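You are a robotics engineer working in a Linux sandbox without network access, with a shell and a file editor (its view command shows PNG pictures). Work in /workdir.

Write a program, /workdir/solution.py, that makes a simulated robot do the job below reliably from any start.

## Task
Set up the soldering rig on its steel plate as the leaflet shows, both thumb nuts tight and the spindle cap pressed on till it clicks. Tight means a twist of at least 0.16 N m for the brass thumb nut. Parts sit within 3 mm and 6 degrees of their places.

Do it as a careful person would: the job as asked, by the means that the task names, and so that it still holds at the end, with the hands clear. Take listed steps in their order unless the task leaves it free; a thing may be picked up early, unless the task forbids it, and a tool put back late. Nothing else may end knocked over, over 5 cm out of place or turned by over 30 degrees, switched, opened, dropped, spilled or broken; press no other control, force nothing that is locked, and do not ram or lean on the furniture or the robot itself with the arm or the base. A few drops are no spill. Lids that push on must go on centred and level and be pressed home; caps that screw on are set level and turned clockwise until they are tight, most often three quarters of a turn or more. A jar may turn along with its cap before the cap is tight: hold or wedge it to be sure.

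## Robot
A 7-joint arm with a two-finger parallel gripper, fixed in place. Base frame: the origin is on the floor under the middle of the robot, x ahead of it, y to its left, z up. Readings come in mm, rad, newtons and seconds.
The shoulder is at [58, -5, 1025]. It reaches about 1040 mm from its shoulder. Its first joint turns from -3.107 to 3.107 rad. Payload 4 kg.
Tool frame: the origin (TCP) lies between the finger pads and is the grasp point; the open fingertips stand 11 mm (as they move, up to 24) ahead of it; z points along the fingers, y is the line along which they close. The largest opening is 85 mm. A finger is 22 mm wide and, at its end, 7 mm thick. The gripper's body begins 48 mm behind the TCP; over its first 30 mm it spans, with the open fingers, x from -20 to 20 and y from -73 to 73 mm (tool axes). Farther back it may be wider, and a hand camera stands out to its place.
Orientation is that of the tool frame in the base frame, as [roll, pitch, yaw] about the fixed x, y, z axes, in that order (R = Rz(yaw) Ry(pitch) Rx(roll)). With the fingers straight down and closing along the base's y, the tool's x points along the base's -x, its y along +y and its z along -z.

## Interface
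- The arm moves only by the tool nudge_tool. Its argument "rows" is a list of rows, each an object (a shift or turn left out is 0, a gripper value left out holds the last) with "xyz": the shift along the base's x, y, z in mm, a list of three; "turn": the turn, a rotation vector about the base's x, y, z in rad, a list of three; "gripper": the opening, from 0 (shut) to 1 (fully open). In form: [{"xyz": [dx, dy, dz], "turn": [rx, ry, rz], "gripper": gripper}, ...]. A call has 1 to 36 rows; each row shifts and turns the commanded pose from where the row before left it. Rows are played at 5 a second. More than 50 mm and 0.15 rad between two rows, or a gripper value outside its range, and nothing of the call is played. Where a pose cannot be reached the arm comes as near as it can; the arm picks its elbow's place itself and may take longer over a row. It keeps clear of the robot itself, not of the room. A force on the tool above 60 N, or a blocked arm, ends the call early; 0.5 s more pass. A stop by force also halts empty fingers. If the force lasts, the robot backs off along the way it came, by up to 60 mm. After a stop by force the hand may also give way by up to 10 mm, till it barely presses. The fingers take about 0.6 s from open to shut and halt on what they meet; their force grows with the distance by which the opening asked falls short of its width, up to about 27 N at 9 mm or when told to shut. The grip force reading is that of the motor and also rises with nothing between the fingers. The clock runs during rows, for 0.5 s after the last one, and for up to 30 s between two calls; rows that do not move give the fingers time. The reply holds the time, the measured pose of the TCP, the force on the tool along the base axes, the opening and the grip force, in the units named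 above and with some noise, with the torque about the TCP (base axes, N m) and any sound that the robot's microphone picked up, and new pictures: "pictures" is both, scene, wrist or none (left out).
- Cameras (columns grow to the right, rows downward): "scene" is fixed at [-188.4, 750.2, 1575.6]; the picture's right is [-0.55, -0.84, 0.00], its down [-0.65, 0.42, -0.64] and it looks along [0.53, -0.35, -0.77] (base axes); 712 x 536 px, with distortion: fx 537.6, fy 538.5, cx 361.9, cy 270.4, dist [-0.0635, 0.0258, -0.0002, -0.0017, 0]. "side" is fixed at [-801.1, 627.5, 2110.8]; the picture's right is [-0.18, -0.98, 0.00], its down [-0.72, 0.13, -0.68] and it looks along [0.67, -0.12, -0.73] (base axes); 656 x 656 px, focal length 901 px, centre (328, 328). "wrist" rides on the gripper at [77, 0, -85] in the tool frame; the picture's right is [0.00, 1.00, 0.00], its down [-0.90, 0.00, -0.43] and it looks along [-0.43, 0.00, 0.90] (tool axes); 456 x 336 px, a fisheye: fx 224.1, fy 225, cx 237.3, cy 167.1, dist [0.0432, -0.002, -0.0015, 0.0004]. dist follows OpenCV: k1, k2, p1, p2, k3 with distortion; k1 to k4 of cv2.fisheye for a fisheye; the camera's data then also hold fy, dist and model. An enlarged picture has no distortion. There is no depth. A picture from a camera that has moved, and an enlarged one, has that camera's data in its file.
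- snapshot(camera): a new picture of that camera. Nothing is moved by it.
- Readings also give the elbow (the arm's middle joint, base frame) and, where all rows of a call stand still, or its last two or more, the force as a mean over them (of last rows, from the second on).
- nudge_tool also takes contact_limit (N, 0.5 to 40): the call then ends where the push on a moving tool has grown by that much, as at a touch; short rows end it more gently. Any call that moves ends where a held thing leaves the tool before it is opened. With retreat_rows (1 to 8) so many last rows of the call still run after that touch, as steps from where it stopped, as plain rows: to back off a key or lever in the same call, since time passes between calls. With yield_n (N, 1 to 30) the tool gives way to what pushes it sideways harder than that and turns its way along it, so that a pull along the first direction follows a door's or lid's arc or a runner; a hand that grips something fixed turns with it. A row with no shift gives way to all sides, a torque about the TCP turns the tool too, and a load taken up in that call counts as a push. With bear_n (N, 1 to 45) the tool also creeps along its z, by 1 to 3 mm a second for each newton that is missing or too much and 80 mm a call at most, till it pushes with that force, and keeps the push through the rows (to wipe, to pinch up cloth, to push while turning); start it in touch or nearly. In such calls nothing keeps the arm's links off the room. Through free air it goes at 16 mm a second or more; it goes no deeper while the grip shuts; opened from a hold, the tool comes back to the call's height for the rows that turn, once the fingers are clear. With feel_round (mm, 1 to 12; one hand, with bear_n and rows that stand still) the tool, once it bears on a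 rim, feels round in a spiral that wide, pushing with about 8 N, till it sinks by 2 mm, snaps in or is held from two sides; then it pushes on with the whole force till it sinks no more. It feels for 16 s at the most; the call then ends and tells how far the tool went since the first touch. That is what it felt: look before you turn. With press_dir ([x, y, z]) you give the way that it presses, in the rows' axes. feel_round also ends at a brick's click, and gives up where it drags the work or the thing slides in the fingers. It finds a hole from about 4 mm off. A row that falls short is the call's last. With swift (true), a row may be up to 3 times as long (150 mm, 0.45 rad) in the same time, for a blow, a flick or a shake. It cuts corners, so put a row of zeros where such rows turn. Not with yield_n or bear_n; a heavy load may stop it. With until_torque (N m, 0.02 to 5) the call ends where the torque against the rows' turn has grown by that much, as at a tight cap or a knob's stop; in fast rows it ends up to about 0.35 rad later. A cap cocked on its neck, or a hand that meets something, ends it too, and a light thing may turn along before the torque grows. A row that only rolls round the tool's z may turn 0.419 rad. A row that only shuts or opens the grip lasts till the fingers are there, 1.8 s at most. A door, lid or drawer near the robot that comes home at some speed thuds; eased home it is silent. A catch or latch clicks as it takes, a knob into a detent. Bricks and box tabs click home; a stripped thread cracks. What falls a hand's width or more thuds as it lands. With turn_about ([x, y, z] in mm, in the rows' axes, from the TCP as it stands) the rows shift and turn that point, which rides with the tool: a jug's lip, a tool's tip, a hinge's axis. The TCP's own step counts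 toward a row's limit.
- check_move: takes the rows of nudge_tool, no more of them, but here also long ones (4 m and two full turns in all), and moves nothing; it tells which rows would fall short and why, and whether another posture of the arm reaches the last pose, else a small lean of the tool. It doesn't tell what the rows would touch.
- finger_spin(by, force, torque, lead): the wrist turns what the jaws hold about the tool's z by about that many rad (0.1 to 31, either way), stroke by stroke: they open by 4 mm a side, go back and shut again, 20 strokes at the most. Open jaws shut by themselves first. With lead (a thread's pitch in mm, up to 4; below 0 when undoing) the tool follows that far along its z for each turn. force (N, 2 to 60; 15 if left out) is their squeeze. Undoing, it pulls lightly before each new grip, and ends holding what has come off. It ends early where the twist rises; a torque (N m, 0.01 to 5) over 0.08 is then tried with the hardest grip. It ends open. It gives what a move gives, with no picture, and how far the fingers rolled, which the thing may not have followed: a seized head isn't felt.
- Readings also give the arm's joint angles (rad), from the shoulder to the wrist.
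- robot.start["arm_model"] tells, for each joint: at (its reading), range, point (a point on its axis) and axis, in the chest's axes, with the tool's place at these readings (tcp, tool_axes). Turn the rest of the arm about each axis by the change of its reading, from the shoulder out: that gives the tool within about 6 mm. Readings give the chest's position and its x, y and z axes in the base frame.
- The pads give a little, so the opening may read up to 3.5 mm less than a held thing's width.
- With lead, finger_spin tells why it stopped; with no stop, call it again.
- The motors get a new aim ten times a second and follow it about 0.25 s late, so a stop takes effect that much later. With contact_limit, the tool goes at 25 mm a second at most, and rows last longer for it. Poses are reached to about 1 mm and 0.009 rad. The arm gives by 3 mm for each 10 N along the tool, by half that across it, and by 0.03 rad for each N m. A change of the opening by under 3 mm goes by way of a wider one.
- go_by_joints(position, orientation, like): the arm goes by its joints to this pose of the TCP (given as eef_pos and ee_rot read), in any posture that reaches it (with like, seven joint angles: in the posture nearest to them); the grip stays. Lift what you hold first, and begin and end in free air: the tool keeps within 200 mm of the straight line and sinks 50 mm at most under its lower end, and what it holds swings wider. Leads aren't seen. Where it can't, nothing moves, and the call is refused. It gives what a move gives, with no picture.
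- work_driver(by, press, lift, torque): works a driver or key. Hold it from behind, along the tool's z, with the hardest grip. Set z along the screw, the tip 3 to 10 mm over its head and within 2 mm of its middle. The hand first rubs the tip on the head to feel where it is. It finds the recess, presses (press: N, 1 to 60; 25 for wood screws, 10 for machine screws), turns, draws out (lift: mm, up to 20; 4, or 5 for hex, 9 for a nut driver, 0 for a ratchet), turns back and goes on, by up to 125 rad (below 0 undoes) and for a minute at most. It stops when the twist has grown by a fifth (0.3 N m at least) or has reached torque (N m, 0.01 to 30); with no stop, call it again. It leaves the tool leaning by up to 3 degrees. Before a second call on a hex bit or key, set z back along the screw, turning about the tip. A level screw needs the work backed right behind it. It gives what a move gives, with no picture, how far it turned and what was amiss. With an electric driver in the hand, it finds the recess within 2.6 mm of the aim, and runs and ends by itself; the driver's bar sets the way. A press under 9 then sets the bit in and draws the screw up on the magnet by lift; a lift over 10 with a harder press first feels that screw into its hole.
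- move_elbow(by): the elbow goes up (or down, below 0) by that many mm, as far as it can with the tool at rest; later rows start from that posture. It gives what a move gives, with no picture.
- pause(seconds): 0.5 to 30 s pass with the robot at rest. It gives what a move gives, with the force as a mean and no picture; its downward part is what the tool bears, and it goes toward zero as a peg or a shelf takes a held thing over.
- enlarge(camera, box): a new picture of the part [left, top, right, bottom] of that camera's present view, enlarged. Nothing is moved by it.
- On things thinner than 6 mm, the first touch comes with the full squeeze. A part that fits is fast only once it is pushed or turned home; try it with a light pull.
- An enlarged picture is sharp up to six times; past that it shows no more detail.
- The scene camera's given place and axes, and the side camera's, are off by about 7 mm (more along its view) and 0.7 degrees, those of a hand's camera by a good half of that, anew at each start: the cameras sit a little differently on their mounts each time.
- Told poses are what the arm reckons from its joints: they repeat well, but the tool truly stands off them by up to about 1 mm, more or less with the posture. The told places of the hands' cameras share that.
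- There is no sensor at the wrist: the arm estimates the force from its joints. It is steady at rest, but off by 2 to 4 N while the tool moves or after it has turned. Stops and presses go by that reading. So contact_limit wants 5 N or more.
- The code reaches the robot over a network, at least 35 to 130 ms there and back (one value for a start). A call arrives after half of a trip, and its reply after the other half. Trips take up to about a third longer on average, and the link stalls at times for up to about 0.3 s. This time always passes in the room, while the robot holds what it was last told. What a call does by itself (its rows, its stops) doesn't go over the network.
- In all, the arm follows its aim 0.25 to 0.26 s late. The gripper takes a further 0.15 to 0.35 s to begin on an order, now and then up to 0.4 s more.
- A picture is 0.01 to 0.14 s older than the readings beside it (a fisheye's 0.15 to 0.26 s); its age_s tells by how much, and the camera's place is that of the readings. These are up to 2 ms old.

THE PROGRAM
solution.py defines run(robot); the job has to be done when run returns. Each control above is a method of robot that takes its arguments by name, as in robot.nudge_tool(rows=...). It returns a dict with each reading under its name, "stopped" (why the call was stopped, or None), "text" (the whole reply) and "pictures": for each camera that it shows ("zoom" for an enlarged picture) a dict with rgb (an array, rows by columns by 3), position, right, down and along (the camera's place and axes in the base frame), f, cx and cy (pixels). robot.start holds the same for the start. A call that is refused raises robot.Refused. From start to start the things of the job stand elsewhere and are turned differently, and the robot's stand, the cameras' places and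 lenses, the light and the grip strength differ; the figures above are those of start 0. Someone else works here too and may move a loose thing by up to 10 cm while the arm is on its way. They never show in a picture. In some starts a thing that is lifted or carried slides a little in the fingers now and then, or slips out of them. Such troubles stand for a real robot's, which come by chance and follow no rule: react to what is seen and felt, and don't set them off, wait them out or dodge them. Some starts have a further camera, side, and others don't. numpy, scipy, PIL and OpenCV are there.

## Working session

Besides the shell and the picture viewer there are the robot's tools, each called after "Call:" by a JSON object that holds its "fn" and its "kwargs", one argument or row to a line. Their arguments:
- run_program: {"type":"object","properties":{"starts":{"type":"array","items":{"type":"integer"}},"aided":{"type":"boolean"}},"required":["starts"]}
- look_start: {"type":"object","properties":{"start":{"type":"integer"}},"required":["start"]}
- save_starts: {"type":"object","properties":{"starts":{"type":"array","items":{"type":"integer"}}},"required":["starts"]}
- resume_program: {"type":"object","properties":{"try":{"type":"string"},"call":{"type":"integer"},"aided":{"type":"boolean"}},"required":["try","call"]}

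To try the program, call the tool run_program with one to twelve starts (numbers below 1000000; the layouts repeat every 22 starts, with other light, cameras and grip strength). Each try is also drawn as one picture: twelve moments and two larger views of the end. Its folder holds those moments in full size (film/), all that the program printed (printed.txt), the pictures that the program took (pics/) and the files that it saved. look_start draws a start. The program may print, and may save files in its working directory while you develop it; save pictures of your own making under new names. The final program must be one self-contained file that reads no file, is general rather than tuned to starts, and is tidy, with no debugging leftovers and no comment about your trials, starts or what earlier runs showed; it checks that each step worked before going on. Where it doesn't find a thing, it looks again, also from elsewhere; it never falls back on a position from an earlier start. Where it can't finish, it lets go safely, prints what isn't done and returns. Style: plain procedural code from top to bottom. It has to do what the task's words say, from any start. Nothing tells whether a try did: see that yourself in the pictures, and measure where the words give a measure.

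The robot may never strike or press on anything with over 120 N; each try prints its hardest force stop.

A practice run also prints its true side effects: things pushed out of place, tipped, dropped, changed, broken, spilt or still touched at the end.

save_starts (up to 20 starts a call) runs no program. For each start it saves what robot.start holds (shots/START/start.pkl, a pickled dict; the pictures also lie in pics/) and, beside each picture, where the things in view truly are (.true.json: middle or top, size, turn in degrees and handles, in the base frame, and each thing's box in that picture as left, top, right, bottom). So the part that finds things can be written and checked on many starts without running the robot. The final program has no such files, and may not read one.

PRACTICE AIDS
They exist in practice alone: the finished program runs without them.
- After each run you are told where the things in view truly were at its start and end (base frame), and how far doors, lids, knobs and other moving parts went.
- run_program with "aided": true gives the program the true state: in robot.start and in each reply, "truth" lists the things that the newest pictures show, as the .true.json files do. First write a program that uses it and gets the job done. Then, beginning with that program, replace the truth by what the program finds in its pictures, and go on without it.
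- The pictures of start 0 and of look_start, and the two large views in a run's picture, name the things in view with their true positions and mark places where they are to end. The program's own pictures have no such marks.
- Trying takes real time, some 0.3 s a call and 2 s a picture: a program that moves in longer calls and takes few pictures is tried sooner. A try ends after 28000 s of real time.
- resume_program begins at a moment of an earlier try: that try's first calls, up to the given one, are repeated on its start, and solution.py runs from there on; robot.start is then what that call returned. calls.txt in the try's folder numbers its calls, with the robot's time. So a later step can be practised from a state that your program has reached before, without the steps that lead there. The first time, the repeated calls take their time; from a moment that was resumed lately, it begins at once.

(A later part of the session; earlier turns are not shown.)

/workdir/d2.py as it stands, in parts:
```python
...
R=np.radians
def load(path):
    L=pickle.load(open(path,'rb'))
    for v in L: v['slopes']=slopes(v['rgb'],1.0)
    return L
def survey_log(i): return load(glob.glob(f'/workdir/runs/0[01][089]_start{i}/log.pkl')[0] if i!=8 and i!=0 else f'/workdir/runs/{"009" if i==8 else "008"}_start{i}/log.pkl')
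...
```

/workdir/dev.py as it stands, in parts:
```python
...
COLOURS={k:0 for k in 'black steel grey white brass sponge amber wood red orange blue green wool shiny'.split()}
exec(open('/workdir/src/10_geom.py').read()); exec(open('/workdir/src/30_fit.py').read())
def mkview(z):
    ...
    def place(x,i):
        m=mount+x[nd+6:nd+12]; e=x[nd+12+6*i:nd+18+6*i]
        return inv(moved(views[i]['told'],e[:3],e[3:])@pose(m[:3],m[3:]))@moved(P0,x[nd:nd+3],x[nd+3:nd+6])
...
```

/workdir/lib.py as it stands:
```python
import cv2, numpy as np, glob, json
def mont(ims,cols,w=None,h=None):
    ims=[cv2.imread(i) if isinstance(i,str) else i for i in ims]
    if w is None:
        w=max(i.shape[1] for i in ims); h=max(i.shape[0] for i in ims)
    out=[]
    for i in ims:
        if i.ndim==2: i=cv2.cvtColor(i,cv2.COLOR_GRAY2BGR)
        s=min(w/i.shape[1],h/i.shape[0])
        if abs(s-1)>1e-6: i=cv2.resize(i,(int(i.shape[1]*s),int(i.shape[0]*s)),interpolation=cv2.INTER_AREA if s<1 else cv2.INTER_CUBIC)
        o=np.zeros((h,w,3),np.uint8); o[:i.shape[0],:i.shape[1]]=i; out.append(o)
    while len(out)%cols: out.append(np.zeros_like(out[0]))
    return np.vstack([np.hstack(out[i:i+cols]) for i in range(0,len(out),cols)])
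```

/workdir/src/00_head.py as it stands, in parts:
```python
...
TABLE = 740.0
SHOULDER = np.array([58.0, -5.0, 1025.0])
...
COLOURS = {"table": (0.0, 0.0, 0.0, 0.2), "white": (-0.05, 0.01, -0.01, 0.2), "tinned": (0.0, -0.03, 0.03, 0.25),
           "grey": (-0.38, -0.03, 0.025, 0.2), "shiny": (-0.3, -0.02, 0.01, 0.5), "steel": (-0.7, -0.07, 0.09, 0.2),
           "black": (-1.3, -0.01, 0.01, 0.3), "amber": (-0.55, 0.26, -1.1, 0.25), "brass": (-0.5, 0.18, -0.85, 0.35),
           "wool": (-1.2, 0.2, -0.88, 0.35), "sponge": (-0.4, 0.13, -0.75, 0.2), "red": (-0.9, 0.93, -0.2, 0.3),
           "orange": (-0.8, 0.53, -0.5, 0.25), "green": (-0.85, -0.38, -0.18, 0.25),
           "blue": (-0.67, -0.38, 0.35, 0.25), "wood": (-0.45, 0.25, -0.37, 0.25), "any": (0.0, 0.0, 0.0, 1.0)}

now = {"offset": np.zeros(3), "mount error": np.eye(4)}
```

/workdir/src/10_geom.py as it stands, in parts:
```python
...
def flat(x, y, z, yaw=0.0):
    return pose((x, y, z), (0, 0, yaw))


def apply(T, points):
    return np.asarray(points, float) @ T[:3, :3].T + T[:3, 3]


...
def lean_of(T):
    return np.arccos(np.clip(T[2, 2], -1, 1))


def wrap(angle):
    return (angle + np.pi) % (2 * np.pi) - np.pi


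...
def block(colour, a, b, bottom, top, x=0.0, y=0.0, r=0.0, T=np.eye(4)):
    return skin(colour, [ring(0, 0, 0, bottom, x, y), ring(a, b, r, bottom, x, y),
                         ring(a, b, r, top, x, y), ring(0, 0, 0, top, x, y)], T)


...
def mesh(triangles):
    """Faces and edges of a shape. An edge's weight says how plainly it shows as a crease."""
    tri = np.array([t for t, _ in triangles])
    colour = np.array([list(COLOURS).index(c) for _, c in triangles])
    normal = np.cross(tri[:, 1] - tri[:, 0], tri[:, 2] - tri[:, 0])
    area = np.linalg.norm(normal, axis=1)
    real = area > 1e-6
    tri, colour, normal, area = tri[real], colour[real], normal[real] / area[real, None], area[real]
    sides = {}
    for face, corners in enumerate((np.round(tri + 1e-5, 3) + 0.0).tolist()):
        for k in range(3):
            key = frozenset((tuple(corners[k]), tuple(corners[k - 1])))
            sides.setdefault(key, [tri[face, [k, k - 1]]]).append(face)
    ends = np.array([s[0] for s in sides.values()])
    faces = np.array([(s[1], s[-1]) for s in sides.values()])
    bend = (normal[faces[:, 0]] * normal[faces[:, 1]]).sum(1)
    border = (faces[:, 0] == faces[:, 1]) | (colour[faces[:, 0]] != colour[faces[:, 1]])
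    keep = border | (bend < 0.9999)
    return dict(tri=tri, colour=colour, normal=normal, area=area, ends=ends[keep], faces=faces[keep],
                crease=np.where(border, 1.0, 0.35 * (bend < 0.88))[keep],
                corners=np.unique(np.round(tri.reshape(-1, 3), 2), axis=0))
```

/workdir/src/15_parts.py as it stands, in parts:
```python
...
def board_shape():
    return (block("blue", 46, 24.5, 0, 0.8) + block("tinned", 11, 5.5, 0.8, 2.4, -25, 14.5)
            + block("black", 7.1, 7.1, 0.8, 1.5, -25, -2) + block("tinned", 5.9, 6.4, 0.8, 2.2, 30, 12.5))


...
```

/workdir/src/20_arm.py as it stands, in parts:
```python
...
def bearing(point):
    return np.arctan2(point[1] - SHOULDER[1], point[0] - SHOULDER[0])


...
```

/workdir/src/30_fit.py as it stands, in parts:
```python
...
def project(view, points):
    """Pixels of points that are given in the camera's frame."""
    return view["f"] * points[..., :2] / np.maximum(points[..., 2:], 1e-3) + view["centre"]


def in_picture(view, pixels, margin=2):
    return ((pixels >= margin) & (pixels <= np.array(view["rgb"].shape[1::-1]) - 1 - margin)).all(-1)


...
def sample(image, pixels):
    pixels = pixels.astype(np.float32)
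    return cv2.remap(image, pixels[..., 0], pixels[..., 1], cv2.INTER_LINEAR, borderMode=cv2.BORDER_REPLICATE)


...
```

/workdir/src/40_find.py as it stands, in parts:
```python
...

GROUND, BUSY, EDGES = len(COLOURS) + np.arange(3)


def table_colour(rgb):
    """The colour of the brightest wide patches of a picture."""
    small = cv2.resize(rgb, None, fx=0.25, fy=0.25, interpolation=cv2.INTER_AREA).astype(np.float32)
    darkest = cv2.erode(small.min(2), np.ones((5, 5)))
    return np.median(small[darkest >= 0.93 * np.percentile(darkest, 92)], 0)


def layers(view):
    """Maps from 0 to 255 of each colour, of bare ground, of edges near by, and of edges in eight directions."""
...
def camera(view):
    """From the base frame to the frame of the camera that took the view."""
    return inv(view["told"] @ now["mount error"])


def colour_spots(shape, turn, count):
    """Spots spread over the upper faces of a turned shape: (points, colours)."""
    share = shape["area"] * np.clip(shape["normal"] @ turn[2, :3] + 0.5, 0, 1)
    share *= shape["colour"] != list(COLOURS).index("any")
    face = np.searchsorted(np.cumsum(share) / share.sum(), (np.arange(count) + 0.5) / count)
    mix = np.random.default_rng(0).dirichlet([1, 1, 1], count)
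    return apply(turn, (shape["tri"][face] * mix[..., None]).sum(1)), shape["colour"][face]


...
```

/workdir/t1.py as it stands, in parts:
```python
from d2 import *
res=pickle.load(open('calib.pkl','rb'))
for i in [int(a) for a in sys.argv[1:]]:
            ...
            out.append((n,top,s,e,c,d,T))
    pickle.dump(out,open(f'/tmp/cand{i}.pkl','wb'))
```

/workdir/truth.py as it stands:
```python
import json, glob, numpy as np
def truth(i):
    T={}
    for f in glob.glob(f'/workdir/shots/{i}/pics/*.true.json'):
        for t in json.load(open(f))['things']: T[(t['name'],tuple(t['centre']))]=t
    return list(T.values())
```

View /workdir/pics/a.png

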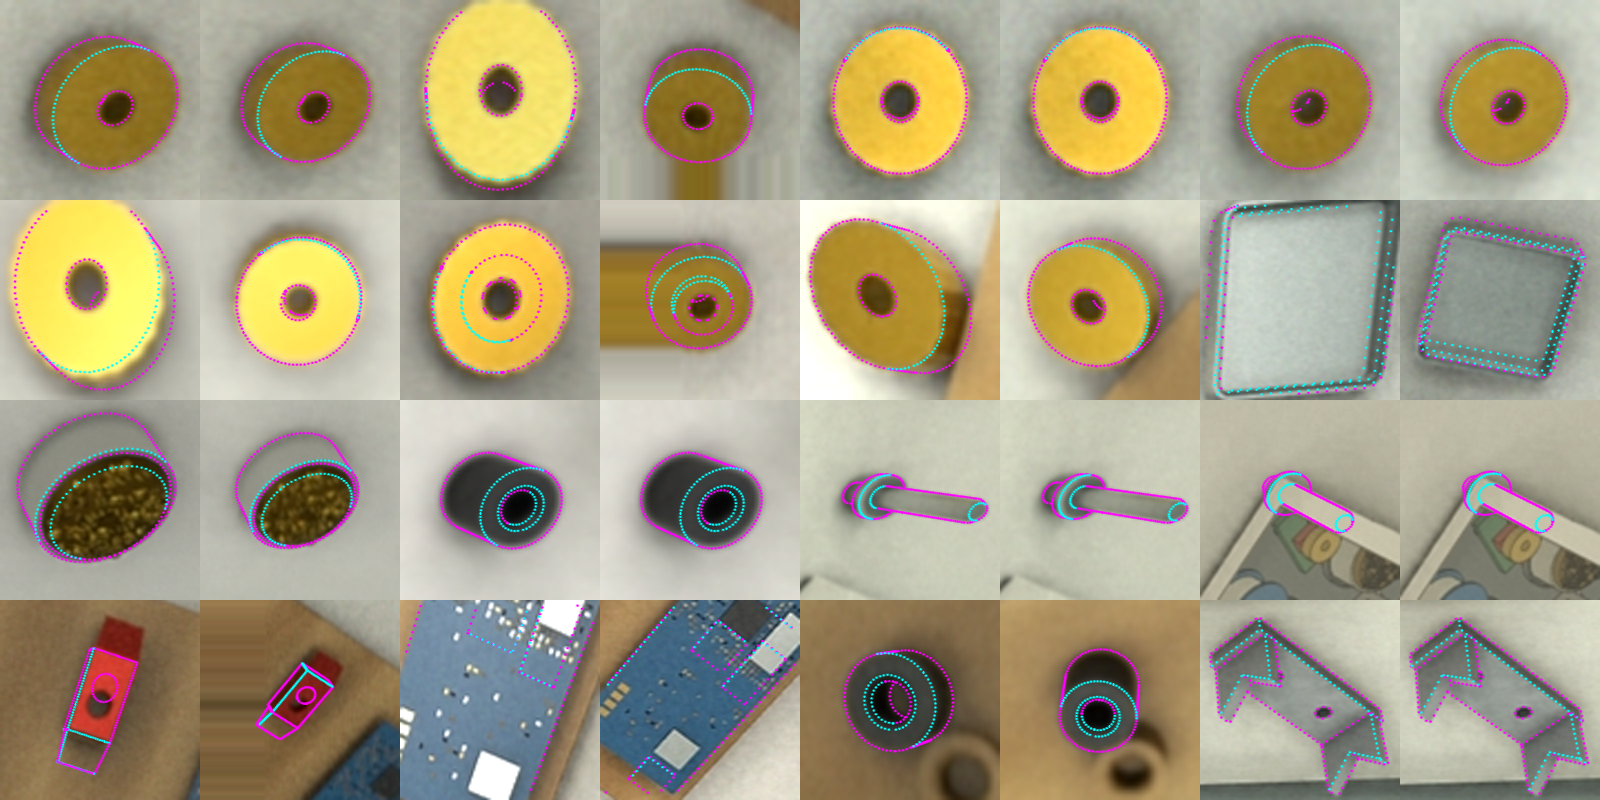

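```bash
cd /workdir; python - <<'E'
s=open('src/00_head.py').read()
s=s.replace('"wood":','"laminate": (-0.55, -0.28, 0.24, 0.3), "wood":')
open('src/00_head.py','w').write(s)
s=open('src/15_parts.py').read()
s=s.replace('block("blue", 46','block("laminate", 46')
open('src/15_parts.py','w').write(s)
E
cat > t2.py <<'E'
from d2 import *
res=pickle.load(open('calib.pkl','rb')); out=[]
for i in (0,1,2,4,5,7,10,13,15,16,18,19):
    L=survey_log(i); M,P=res[i]; S=[v for v in L if v['tag']=='survey']; now['mount error']=M
    c=P[[n for n,_ in P].index('plate')][1][:3,3]; F=flat(c[0],c[1],740,R(-90 if i==16 else -45))
    X,Y=np.meshgrid(np.arange(-520,520,2.),np.arange(400,-300,-2.)); G=apply(F,np.stack([X,Y,X*0],-1))
    best=np.full(X.shape,1e9); img=np.zeros(X.shape+(3,),'u1')
    for v in [v for v in L if v['tag']=='wide']+S:
        px=project(v,apply(camera(v),G)); d=norm(G-v['told'][:3,3],axis=2)+(1000 if v['tag']=='wide' else 0)
        ok=in_picture(v,px)&(d<best)&((v['tag']!='wide')|(px[...,1]<240)); img[ok]=sample(v['rgb'],px)[ok][:,::-1]; best[ok]=d[ok]
    cv2.putText(img,str(i),(5,20),0,.7,(0,0,255),2); out.append(img)
cv2.imwrite('pics/a.png',mont(out,3))
E
python t2.py
```

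```text
(no output)
```

View /workdir/pics/a.png

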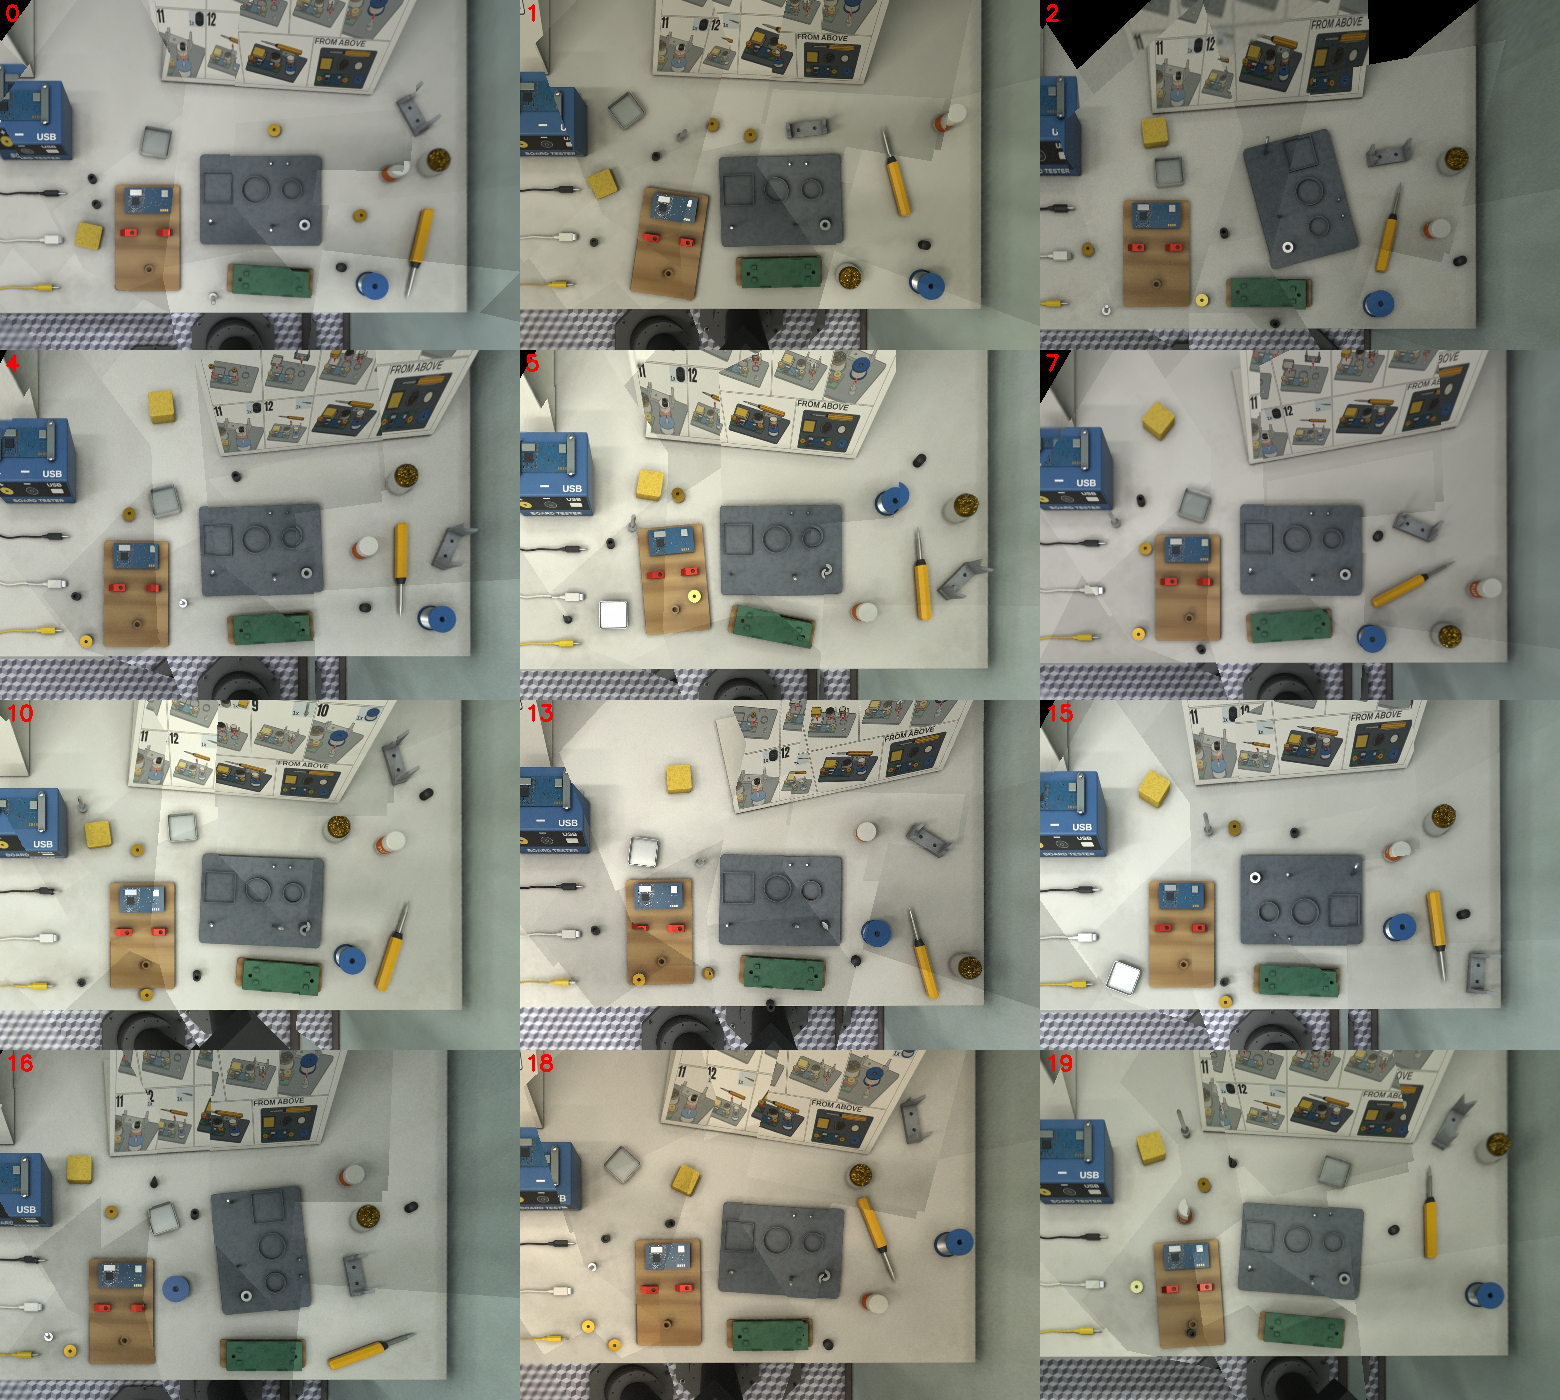

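```bash
cd /workdir; cat > t2.py <<'E'
from d2 import *
res=pickle.load(open('calib.pkl','rb')); out=[]
for i in (0,5,13,16,19):
    L=survey_log(i); M,P=res[i]; S=[v for v in L if v['tag']=='survey']; now['mount error']=M
    c=P[[n for n,_ in P].index('plate')][1][:3,3]; F=flat(c[0],c[1],0,R(-90 if i==16 else -45))
    print('start',i)
    # table edge and the skirting's top edge, as (u on z=740) for each camera
    rows=[]
    for v in S:
        C=apply(inv(F),v['told'][:3,3]); u=np.arange(100,560,.5)
        for name,vv in (('table',-120),('skirt',-300)):
            px=project(v,apply(camera(v)@F,np.stack(np.broadcast_arrays(u[:,None],vv+np.arange(-10,10)[None],740),-1))); ok=in_picture(v,px).all(1)
            if ok.sum()<50: continue
            p=sample(v['rgb'].astype('f4'),px).mean((1,2)); g=np.gradient(cv2.GaussianBlur(p[:,None],(0,0),2)[:,0])*cv2.erode(ok.astype('u1'),np.ones(12))[:,0]
            if name=='table' and g.min()<-1.5 and u[g.argmin()]>350: print('  table edge',u[g.argmin()],C.round())
            if name=='skirt':
                pp=cv2.GaussianBlur(p[:,None],(0,0),3)[:,0]; dark=np.nonzero(ok&(pp<0.62*np.median(pp[ok][-30:])))[0]
                if len(dark) and ok[min(dark[-1]+30,len(u)-1)]: print('  skirt',u[dark[-1]],C.round()); rows.append((u[dark[-1]],C[0],C[2]))
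    r=np.array(rows)
    if len(r)>1:
        k=(r[:,0]-r[:,1])/(r[:,2]-740); print('  wall u,z',np.linalg.lstsq(np.c_[np.ones(len(r)),k],r[:,1]+k*r[:,2],rcond=None)[0])
E
python t2.py
```

```text
start 0
  skirt 181.5 [  38. -103. 1109.]
  table edge 413.0 [  38. -103. 1110.]
  skirt 189.0 [  41.   31. 1144.]
  skirt 101.5 [-103.  -99. 1145.]
  wall u,z [428.03  96.15]
start 5
  table edge 414.5 [  -5. -120. 1110.]
  skirt 155.5 [  -5. -120. 1110.]
  table edge 415.0 [  -5. -120. 1110.]
  skirt 154.0 [ -16.   15. 1144.]
  wall u,z [104.23 857.97]
start 13
  table edge 407.0 [  83.  -38. 1109.]
  skirt 207.5 [  83.  -38. 1109.]
  table edge 406.5 [  83.  -38. 1109.]
  skirt 223.0 [ 101.   94. 1144.]
  skirt 125.0 [ -57.  -21. 1143.]
  wall u,z [431.96  60.93]
start 16
  table edge 372.5 [  -7.  -68. 1110.]
  skirt 166.0 [  -7.  -68. 1110.]
  table edge 373.0 [  -7.  -68. 1110.]
  skirt 143.0 [  -6.   66. 1144.]
  wall u,z [ 55.93 975.78]
start 19
  table edge 415.0 [  21.  -64. 1109.]
  skirt 171.5 [  21.  -64. 1109.]
  skirt 160.0 [ -10.   65. 1144.]
  skirt 115.0 [-116.  -97. 1144.]
  skirt 113.5 [-287. -121. 1144.]
  skirt 115.0 [-322. -295. 1145.]
  wall u,z [184.14 669.19]
```

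```bash
cd /workdir; python - <<'E'
s=open('src/00_head.py').read()
s=s.replace('"wood":','"wall": (-0.2, -0.1, 0.02, 0.3), "wood":')
s=s.replace('now = {"offset": np.zeros(3), "mount error": np.eye(4)}','now = {"offset": np.zeros(3), "mount error": np.eye(4)}\nthings = []')
s=s.replace('now = {','LAYER = {name: k for k, name in enumerate([*COLOURS, "ground", "busy", "edges"])}\n\nnow = {')
open('src/00_head.py','w').write(s)
s=open('src/40_find.py').read()
s=s.replace('GROUND, BUSY, EDGES = len(COLOURS) + np.arange(3)\n\n\n','').replace('GROUND','LAYER["ground"]').replace('BUSY','LAYER["busy"]').replace('EDGES','LAYER["edges"]').replace('list(COLOURS).index("any")','LAYER["any"]')
open('src/40_find.py','w').write(s)
s=open('src/10_geom.py').read()
s=s.replace('list(COLOURS).index(c)','LAYER[c]')
open('src/10_geom.py','w').write(s)
E
sed -i "s/^exec(open('\/workdir\/src\/10_geom.py')/LAYER={k:i for i,k in enumerate(COLOURS)}\n&/" dev.py
cat > src/50_room.py <<'E'
# ---------------------------------------------------------------- what stands in the hand's way

RAY_STEP, RING_STEP = 0.003, 2.0
LEVELS = np.r_[-1, np.arange(0, 60, 1.0), np.arange(60, 120, 5), np.arange(120, 400, 20)]


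def disc(size):
    return cv2.getStructuringElement(cv2.MORPH_ELLIPSE, (size, size))


def map_room(views):
    """Map the height of all that is not a part, on rays from the shoulder: tray, leads, leaflet, box, wall."""
    angles = now["bearing"] + RAY_STEP * np.arange(-500, 500)[:, None]
    out = RING_STEP * np.arange(600)
    grid = np.stack(np.broadcast_arrays(out * np.cos(angles), out * np.sin(angles), TABLE - SHOULDER[2]), -1) + SHOULDER
    votes = np.zeros((*grid.shape[:2], 4))
    for view in views:
        layer = {name: layers(view)[..., k] for name, k in LAYER.items()}
        known = np.zeros_like(layer["busy"])
        for thing in things:
            corners = project(view, apply(camera(view) @ thing["pose"], SHAPES[thing["name"]]["corners"]))
            cv2.fillConvexPoly(known, cv2.convexHull(corners.clip(-2000, 2000).astype(np.int32)), 1)
        known = cv2.dilate(known, disc(17)) > 0
        wall = cv2.blur(layer["wall"], (9, 9)) > np.maximum(cv2.blur(layer["table"], (9, 9)), 100)
        plain = (known | (layer["ground"] > 40) & (layer["busy"] < 110) & ~wall).astype(np.uint8)
        marks = np.dstack([plain, cv2.morphologyEx(plain, cv2.MORPH_OPEN, disc(35)),
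                           (layer["wood"] > 100) & ~known, wall & ~known & (layer["busy"] < 110)])
        pixels = project(view, apply(camera(view), grid))
        votes += sample(marks, pixels) * in_picture(view, pixels)[..., None]
    plain, wide, wood, wall = (votes > 0).astype(np.uint8).transpose(2, 0, 1)
    _, label, stats, _ = cv2.connectedComponentsWithStats(wide)
    table = label == 1 + stats[1:, cv2.CC_STAT_AREA].argmax()
    beyond_front = np.cumsum(table, 1) > 0
    small = cv2.distanceTransform((~plain.astype(bool) & beyond_front).astype(np.uint8), cv2.DIST_L2, 5) * RING_STEP
    big = cv2.morphologyEx((~table & beyond_front).astype(np.uint8), cv2.MORPH_OPEN, disc(27))
    run_in = np.cumsum(big, 1)
    run_in -= np.maximum.accumulate(run_in * (1 - big), 1)
    wall = cv2.morphologyEx((wall > plain).astype(np.uint8), cv2.MORPH_OPEN, disc(21)) > 0
    wall = np.cumsum(wall & beyond_front, 1) > 0
    now["room"] = np.max([8.5 * ((wood > 0) & beyond_front), np.clip(5 * small - 20, 8.5, 30) * (small > 0),
                          np.maximum(80, 1.9 * RING_STEP * run_in) * big, 500 * wall,
                          500 * np.broadcast_to(~table.any(1, keepdims=True) & (out > 300), big.shape)], 0)
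    now["table"] = table & (now["room"] == 0)


def room_at(name, x, y):
    """The values of a map of the room at these places."""
    x, y = x - SHOULDER[0], y - SHOULDER[1]
    ray = np.rint(wrap(np.arctan2(y, x) - now["bearing"]) / RAY_STEP).astype(int) + 500
    return now[name][ray.clip(0, 999), np.rint(np.hypot(x, y) / RING_STEP).astype(int).clip(0, 599)]


def heights_round(middle, half, step, skip=None):
    """The height of everything but one thing above the table, on a square grid round a place."""
    x, y = np.meshgrid(*(m + np.arange(-half, half, step) for m in middle[:2]))
    parts = np.zeros(x.shape, np.float32)
    faces = np.concatenate([apply(thing["pose"], SHAPES[thing["name"]]["tri"]) for thing in things if thing is not skip])
    faces = faces[np.abs(faces[:, :, :2] - middle[:2]).max(2).min(1) < half + 150]
    for face in faces[np.argsort(faces[:, :, 2].max(1))]:
        corners = np.rint((face[:, :2] - middle[:2] + half) / step * 8).astype(np.int32)
        cv2.fillConvexPoly(parts, corners, float(face[:, 2].max() - TABLE), shift=3)
    return np.maximum(parts, room_at("room", x, y))


def signed_distance(solid):
    solid = solid.astype(np.uint8)
    return (np.minimum(cv2.distanceTransform(1 - solid, cv2.DIST_L2, 5), 300)
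            - np.minimum(cv2.distanceTransform(solid, cv2.DIST_L2, 5), 300))


def clearance_near(middle, skip=None):
    """A function that tells how far points near a place are, sideways, from what is as high as they are."""
    heights = heights_round(middle, 260, 1.0, skip)
    slices = np.stack([signed_distance(heights > level) for level in LEVELS])

    def clearance(points):
        column, row = np.moveaxis(np.rint(points[..., :2] - middle[:2] + 260).astype(int).clip(0, 519), -1, 0)
        return slices[np.maximum(np.searchsorted(LEVELS, points[..., 2] - TABLE, "right") - 1, 0), row, column]
    return clearance


E
cat > t2.py <<'E'
from d2 import *
res=pickle.load(open('calib.pkl','rb')); out=[]
def assign(i):
    C=sorted(pickle.load(open(f'/tmp/cand{i}.pkl','rb')),key=lambda r:-r[3]**2*r[4]**.5); got=[]
    for n,top,s,e,c,d,T in C:
        if top and lean_of(T)<.5 or top and lean_of(T)>2.5: continue
        if sum(g['name']==n for g in got)<(2 if n in('spacer','clamp','nut') else 1) and all(norm((g['pose']-T)[:2,3])>15 for g in got): got.append(dict(name=n,pose=T))
    return got
if __name__=='__main__':
  for i in [int(a) for a in sys.argv[1:]]:
    L=survey_log(i); M,P=res[i]; S=[v for v in L if v['tag']=='survey']; now['mount error']=M; now['white']=np.median([table_colour(v['rgb']) for v in S],0)
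    pl=P[[n for n,_ in P].index('plate')][1]; c=pl[:3,3]; F=flat(c[0],c[1],740,R(-90 if i==16 else -45))
    things[:]=[dict(name='plate',pose=pl)]+[g for g in assign(i) if g['name']!='board']+[dict(name=n,pose=T) for n,T in P if n=='board']; now['bearing']=bearing(c)
    t=time.time(); map_room(S); t1=time.time(); clearance_near(c); print(i,t1-t,time.time()-t1)
    H=heights_round(c,700,2.)
    X,Y=np.meshgrid(np.arange(-520,520,2.),np.arange(450,-300,-2.)); G=apply(F,np.stack([X,Y,X*0],-1))
    h=cv2.remap(H.astype('f4'),*((G[...,:2]-c[:2]+700)/2).astype('f4').transpose(2,0,1),cv2.INTER_NEAREST)
    img=cv2.applyColorMap((np.sqrt(h/500)*255).astype('u1'),cv2.COLORMAP_TURBO); img[(h==0)&room_at('table',G[...,0],G[...,1])]=200
    cv2.putText(img,str(i),(5,20),0,.7,(255,255,255),2); cv2.imwrite(f'/tmp/h{i}.png',img)
E
export MALLOC_MMAP_THRESHOLD_=2000000000 MALLOC_TRIM_THRESHOLD_=2000000000 OMP_NUM_THREADS=1 OPENBLAS_NUM_THREADS=1
python t2.py 0 2 4 5 10 & python t2.py 13 16 18 19; wait; python -c "
from lib import *
cv2.imwrite('pics/a.png',mont([f'/tmp/h{i}.png' for i in (0,2,4,5,10,13,16,18,19)],3))"
```

```text
13 7.081424236297607 0.9351692199707031
16 5.466772794723511 0.50996994972229
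18 5.911107540130615 0.43085169792175293
19 6.4527812004089355 0.5080652236938477
0 6.832723140716553 0.9231820106506348
2 5.484949588775635 0.40910911560058594
4 5.5817551612854 0.42188286781311035
5 6.702275037765503 0.4351503849029541
10 6.230195760726929 0.43414950370788574
```

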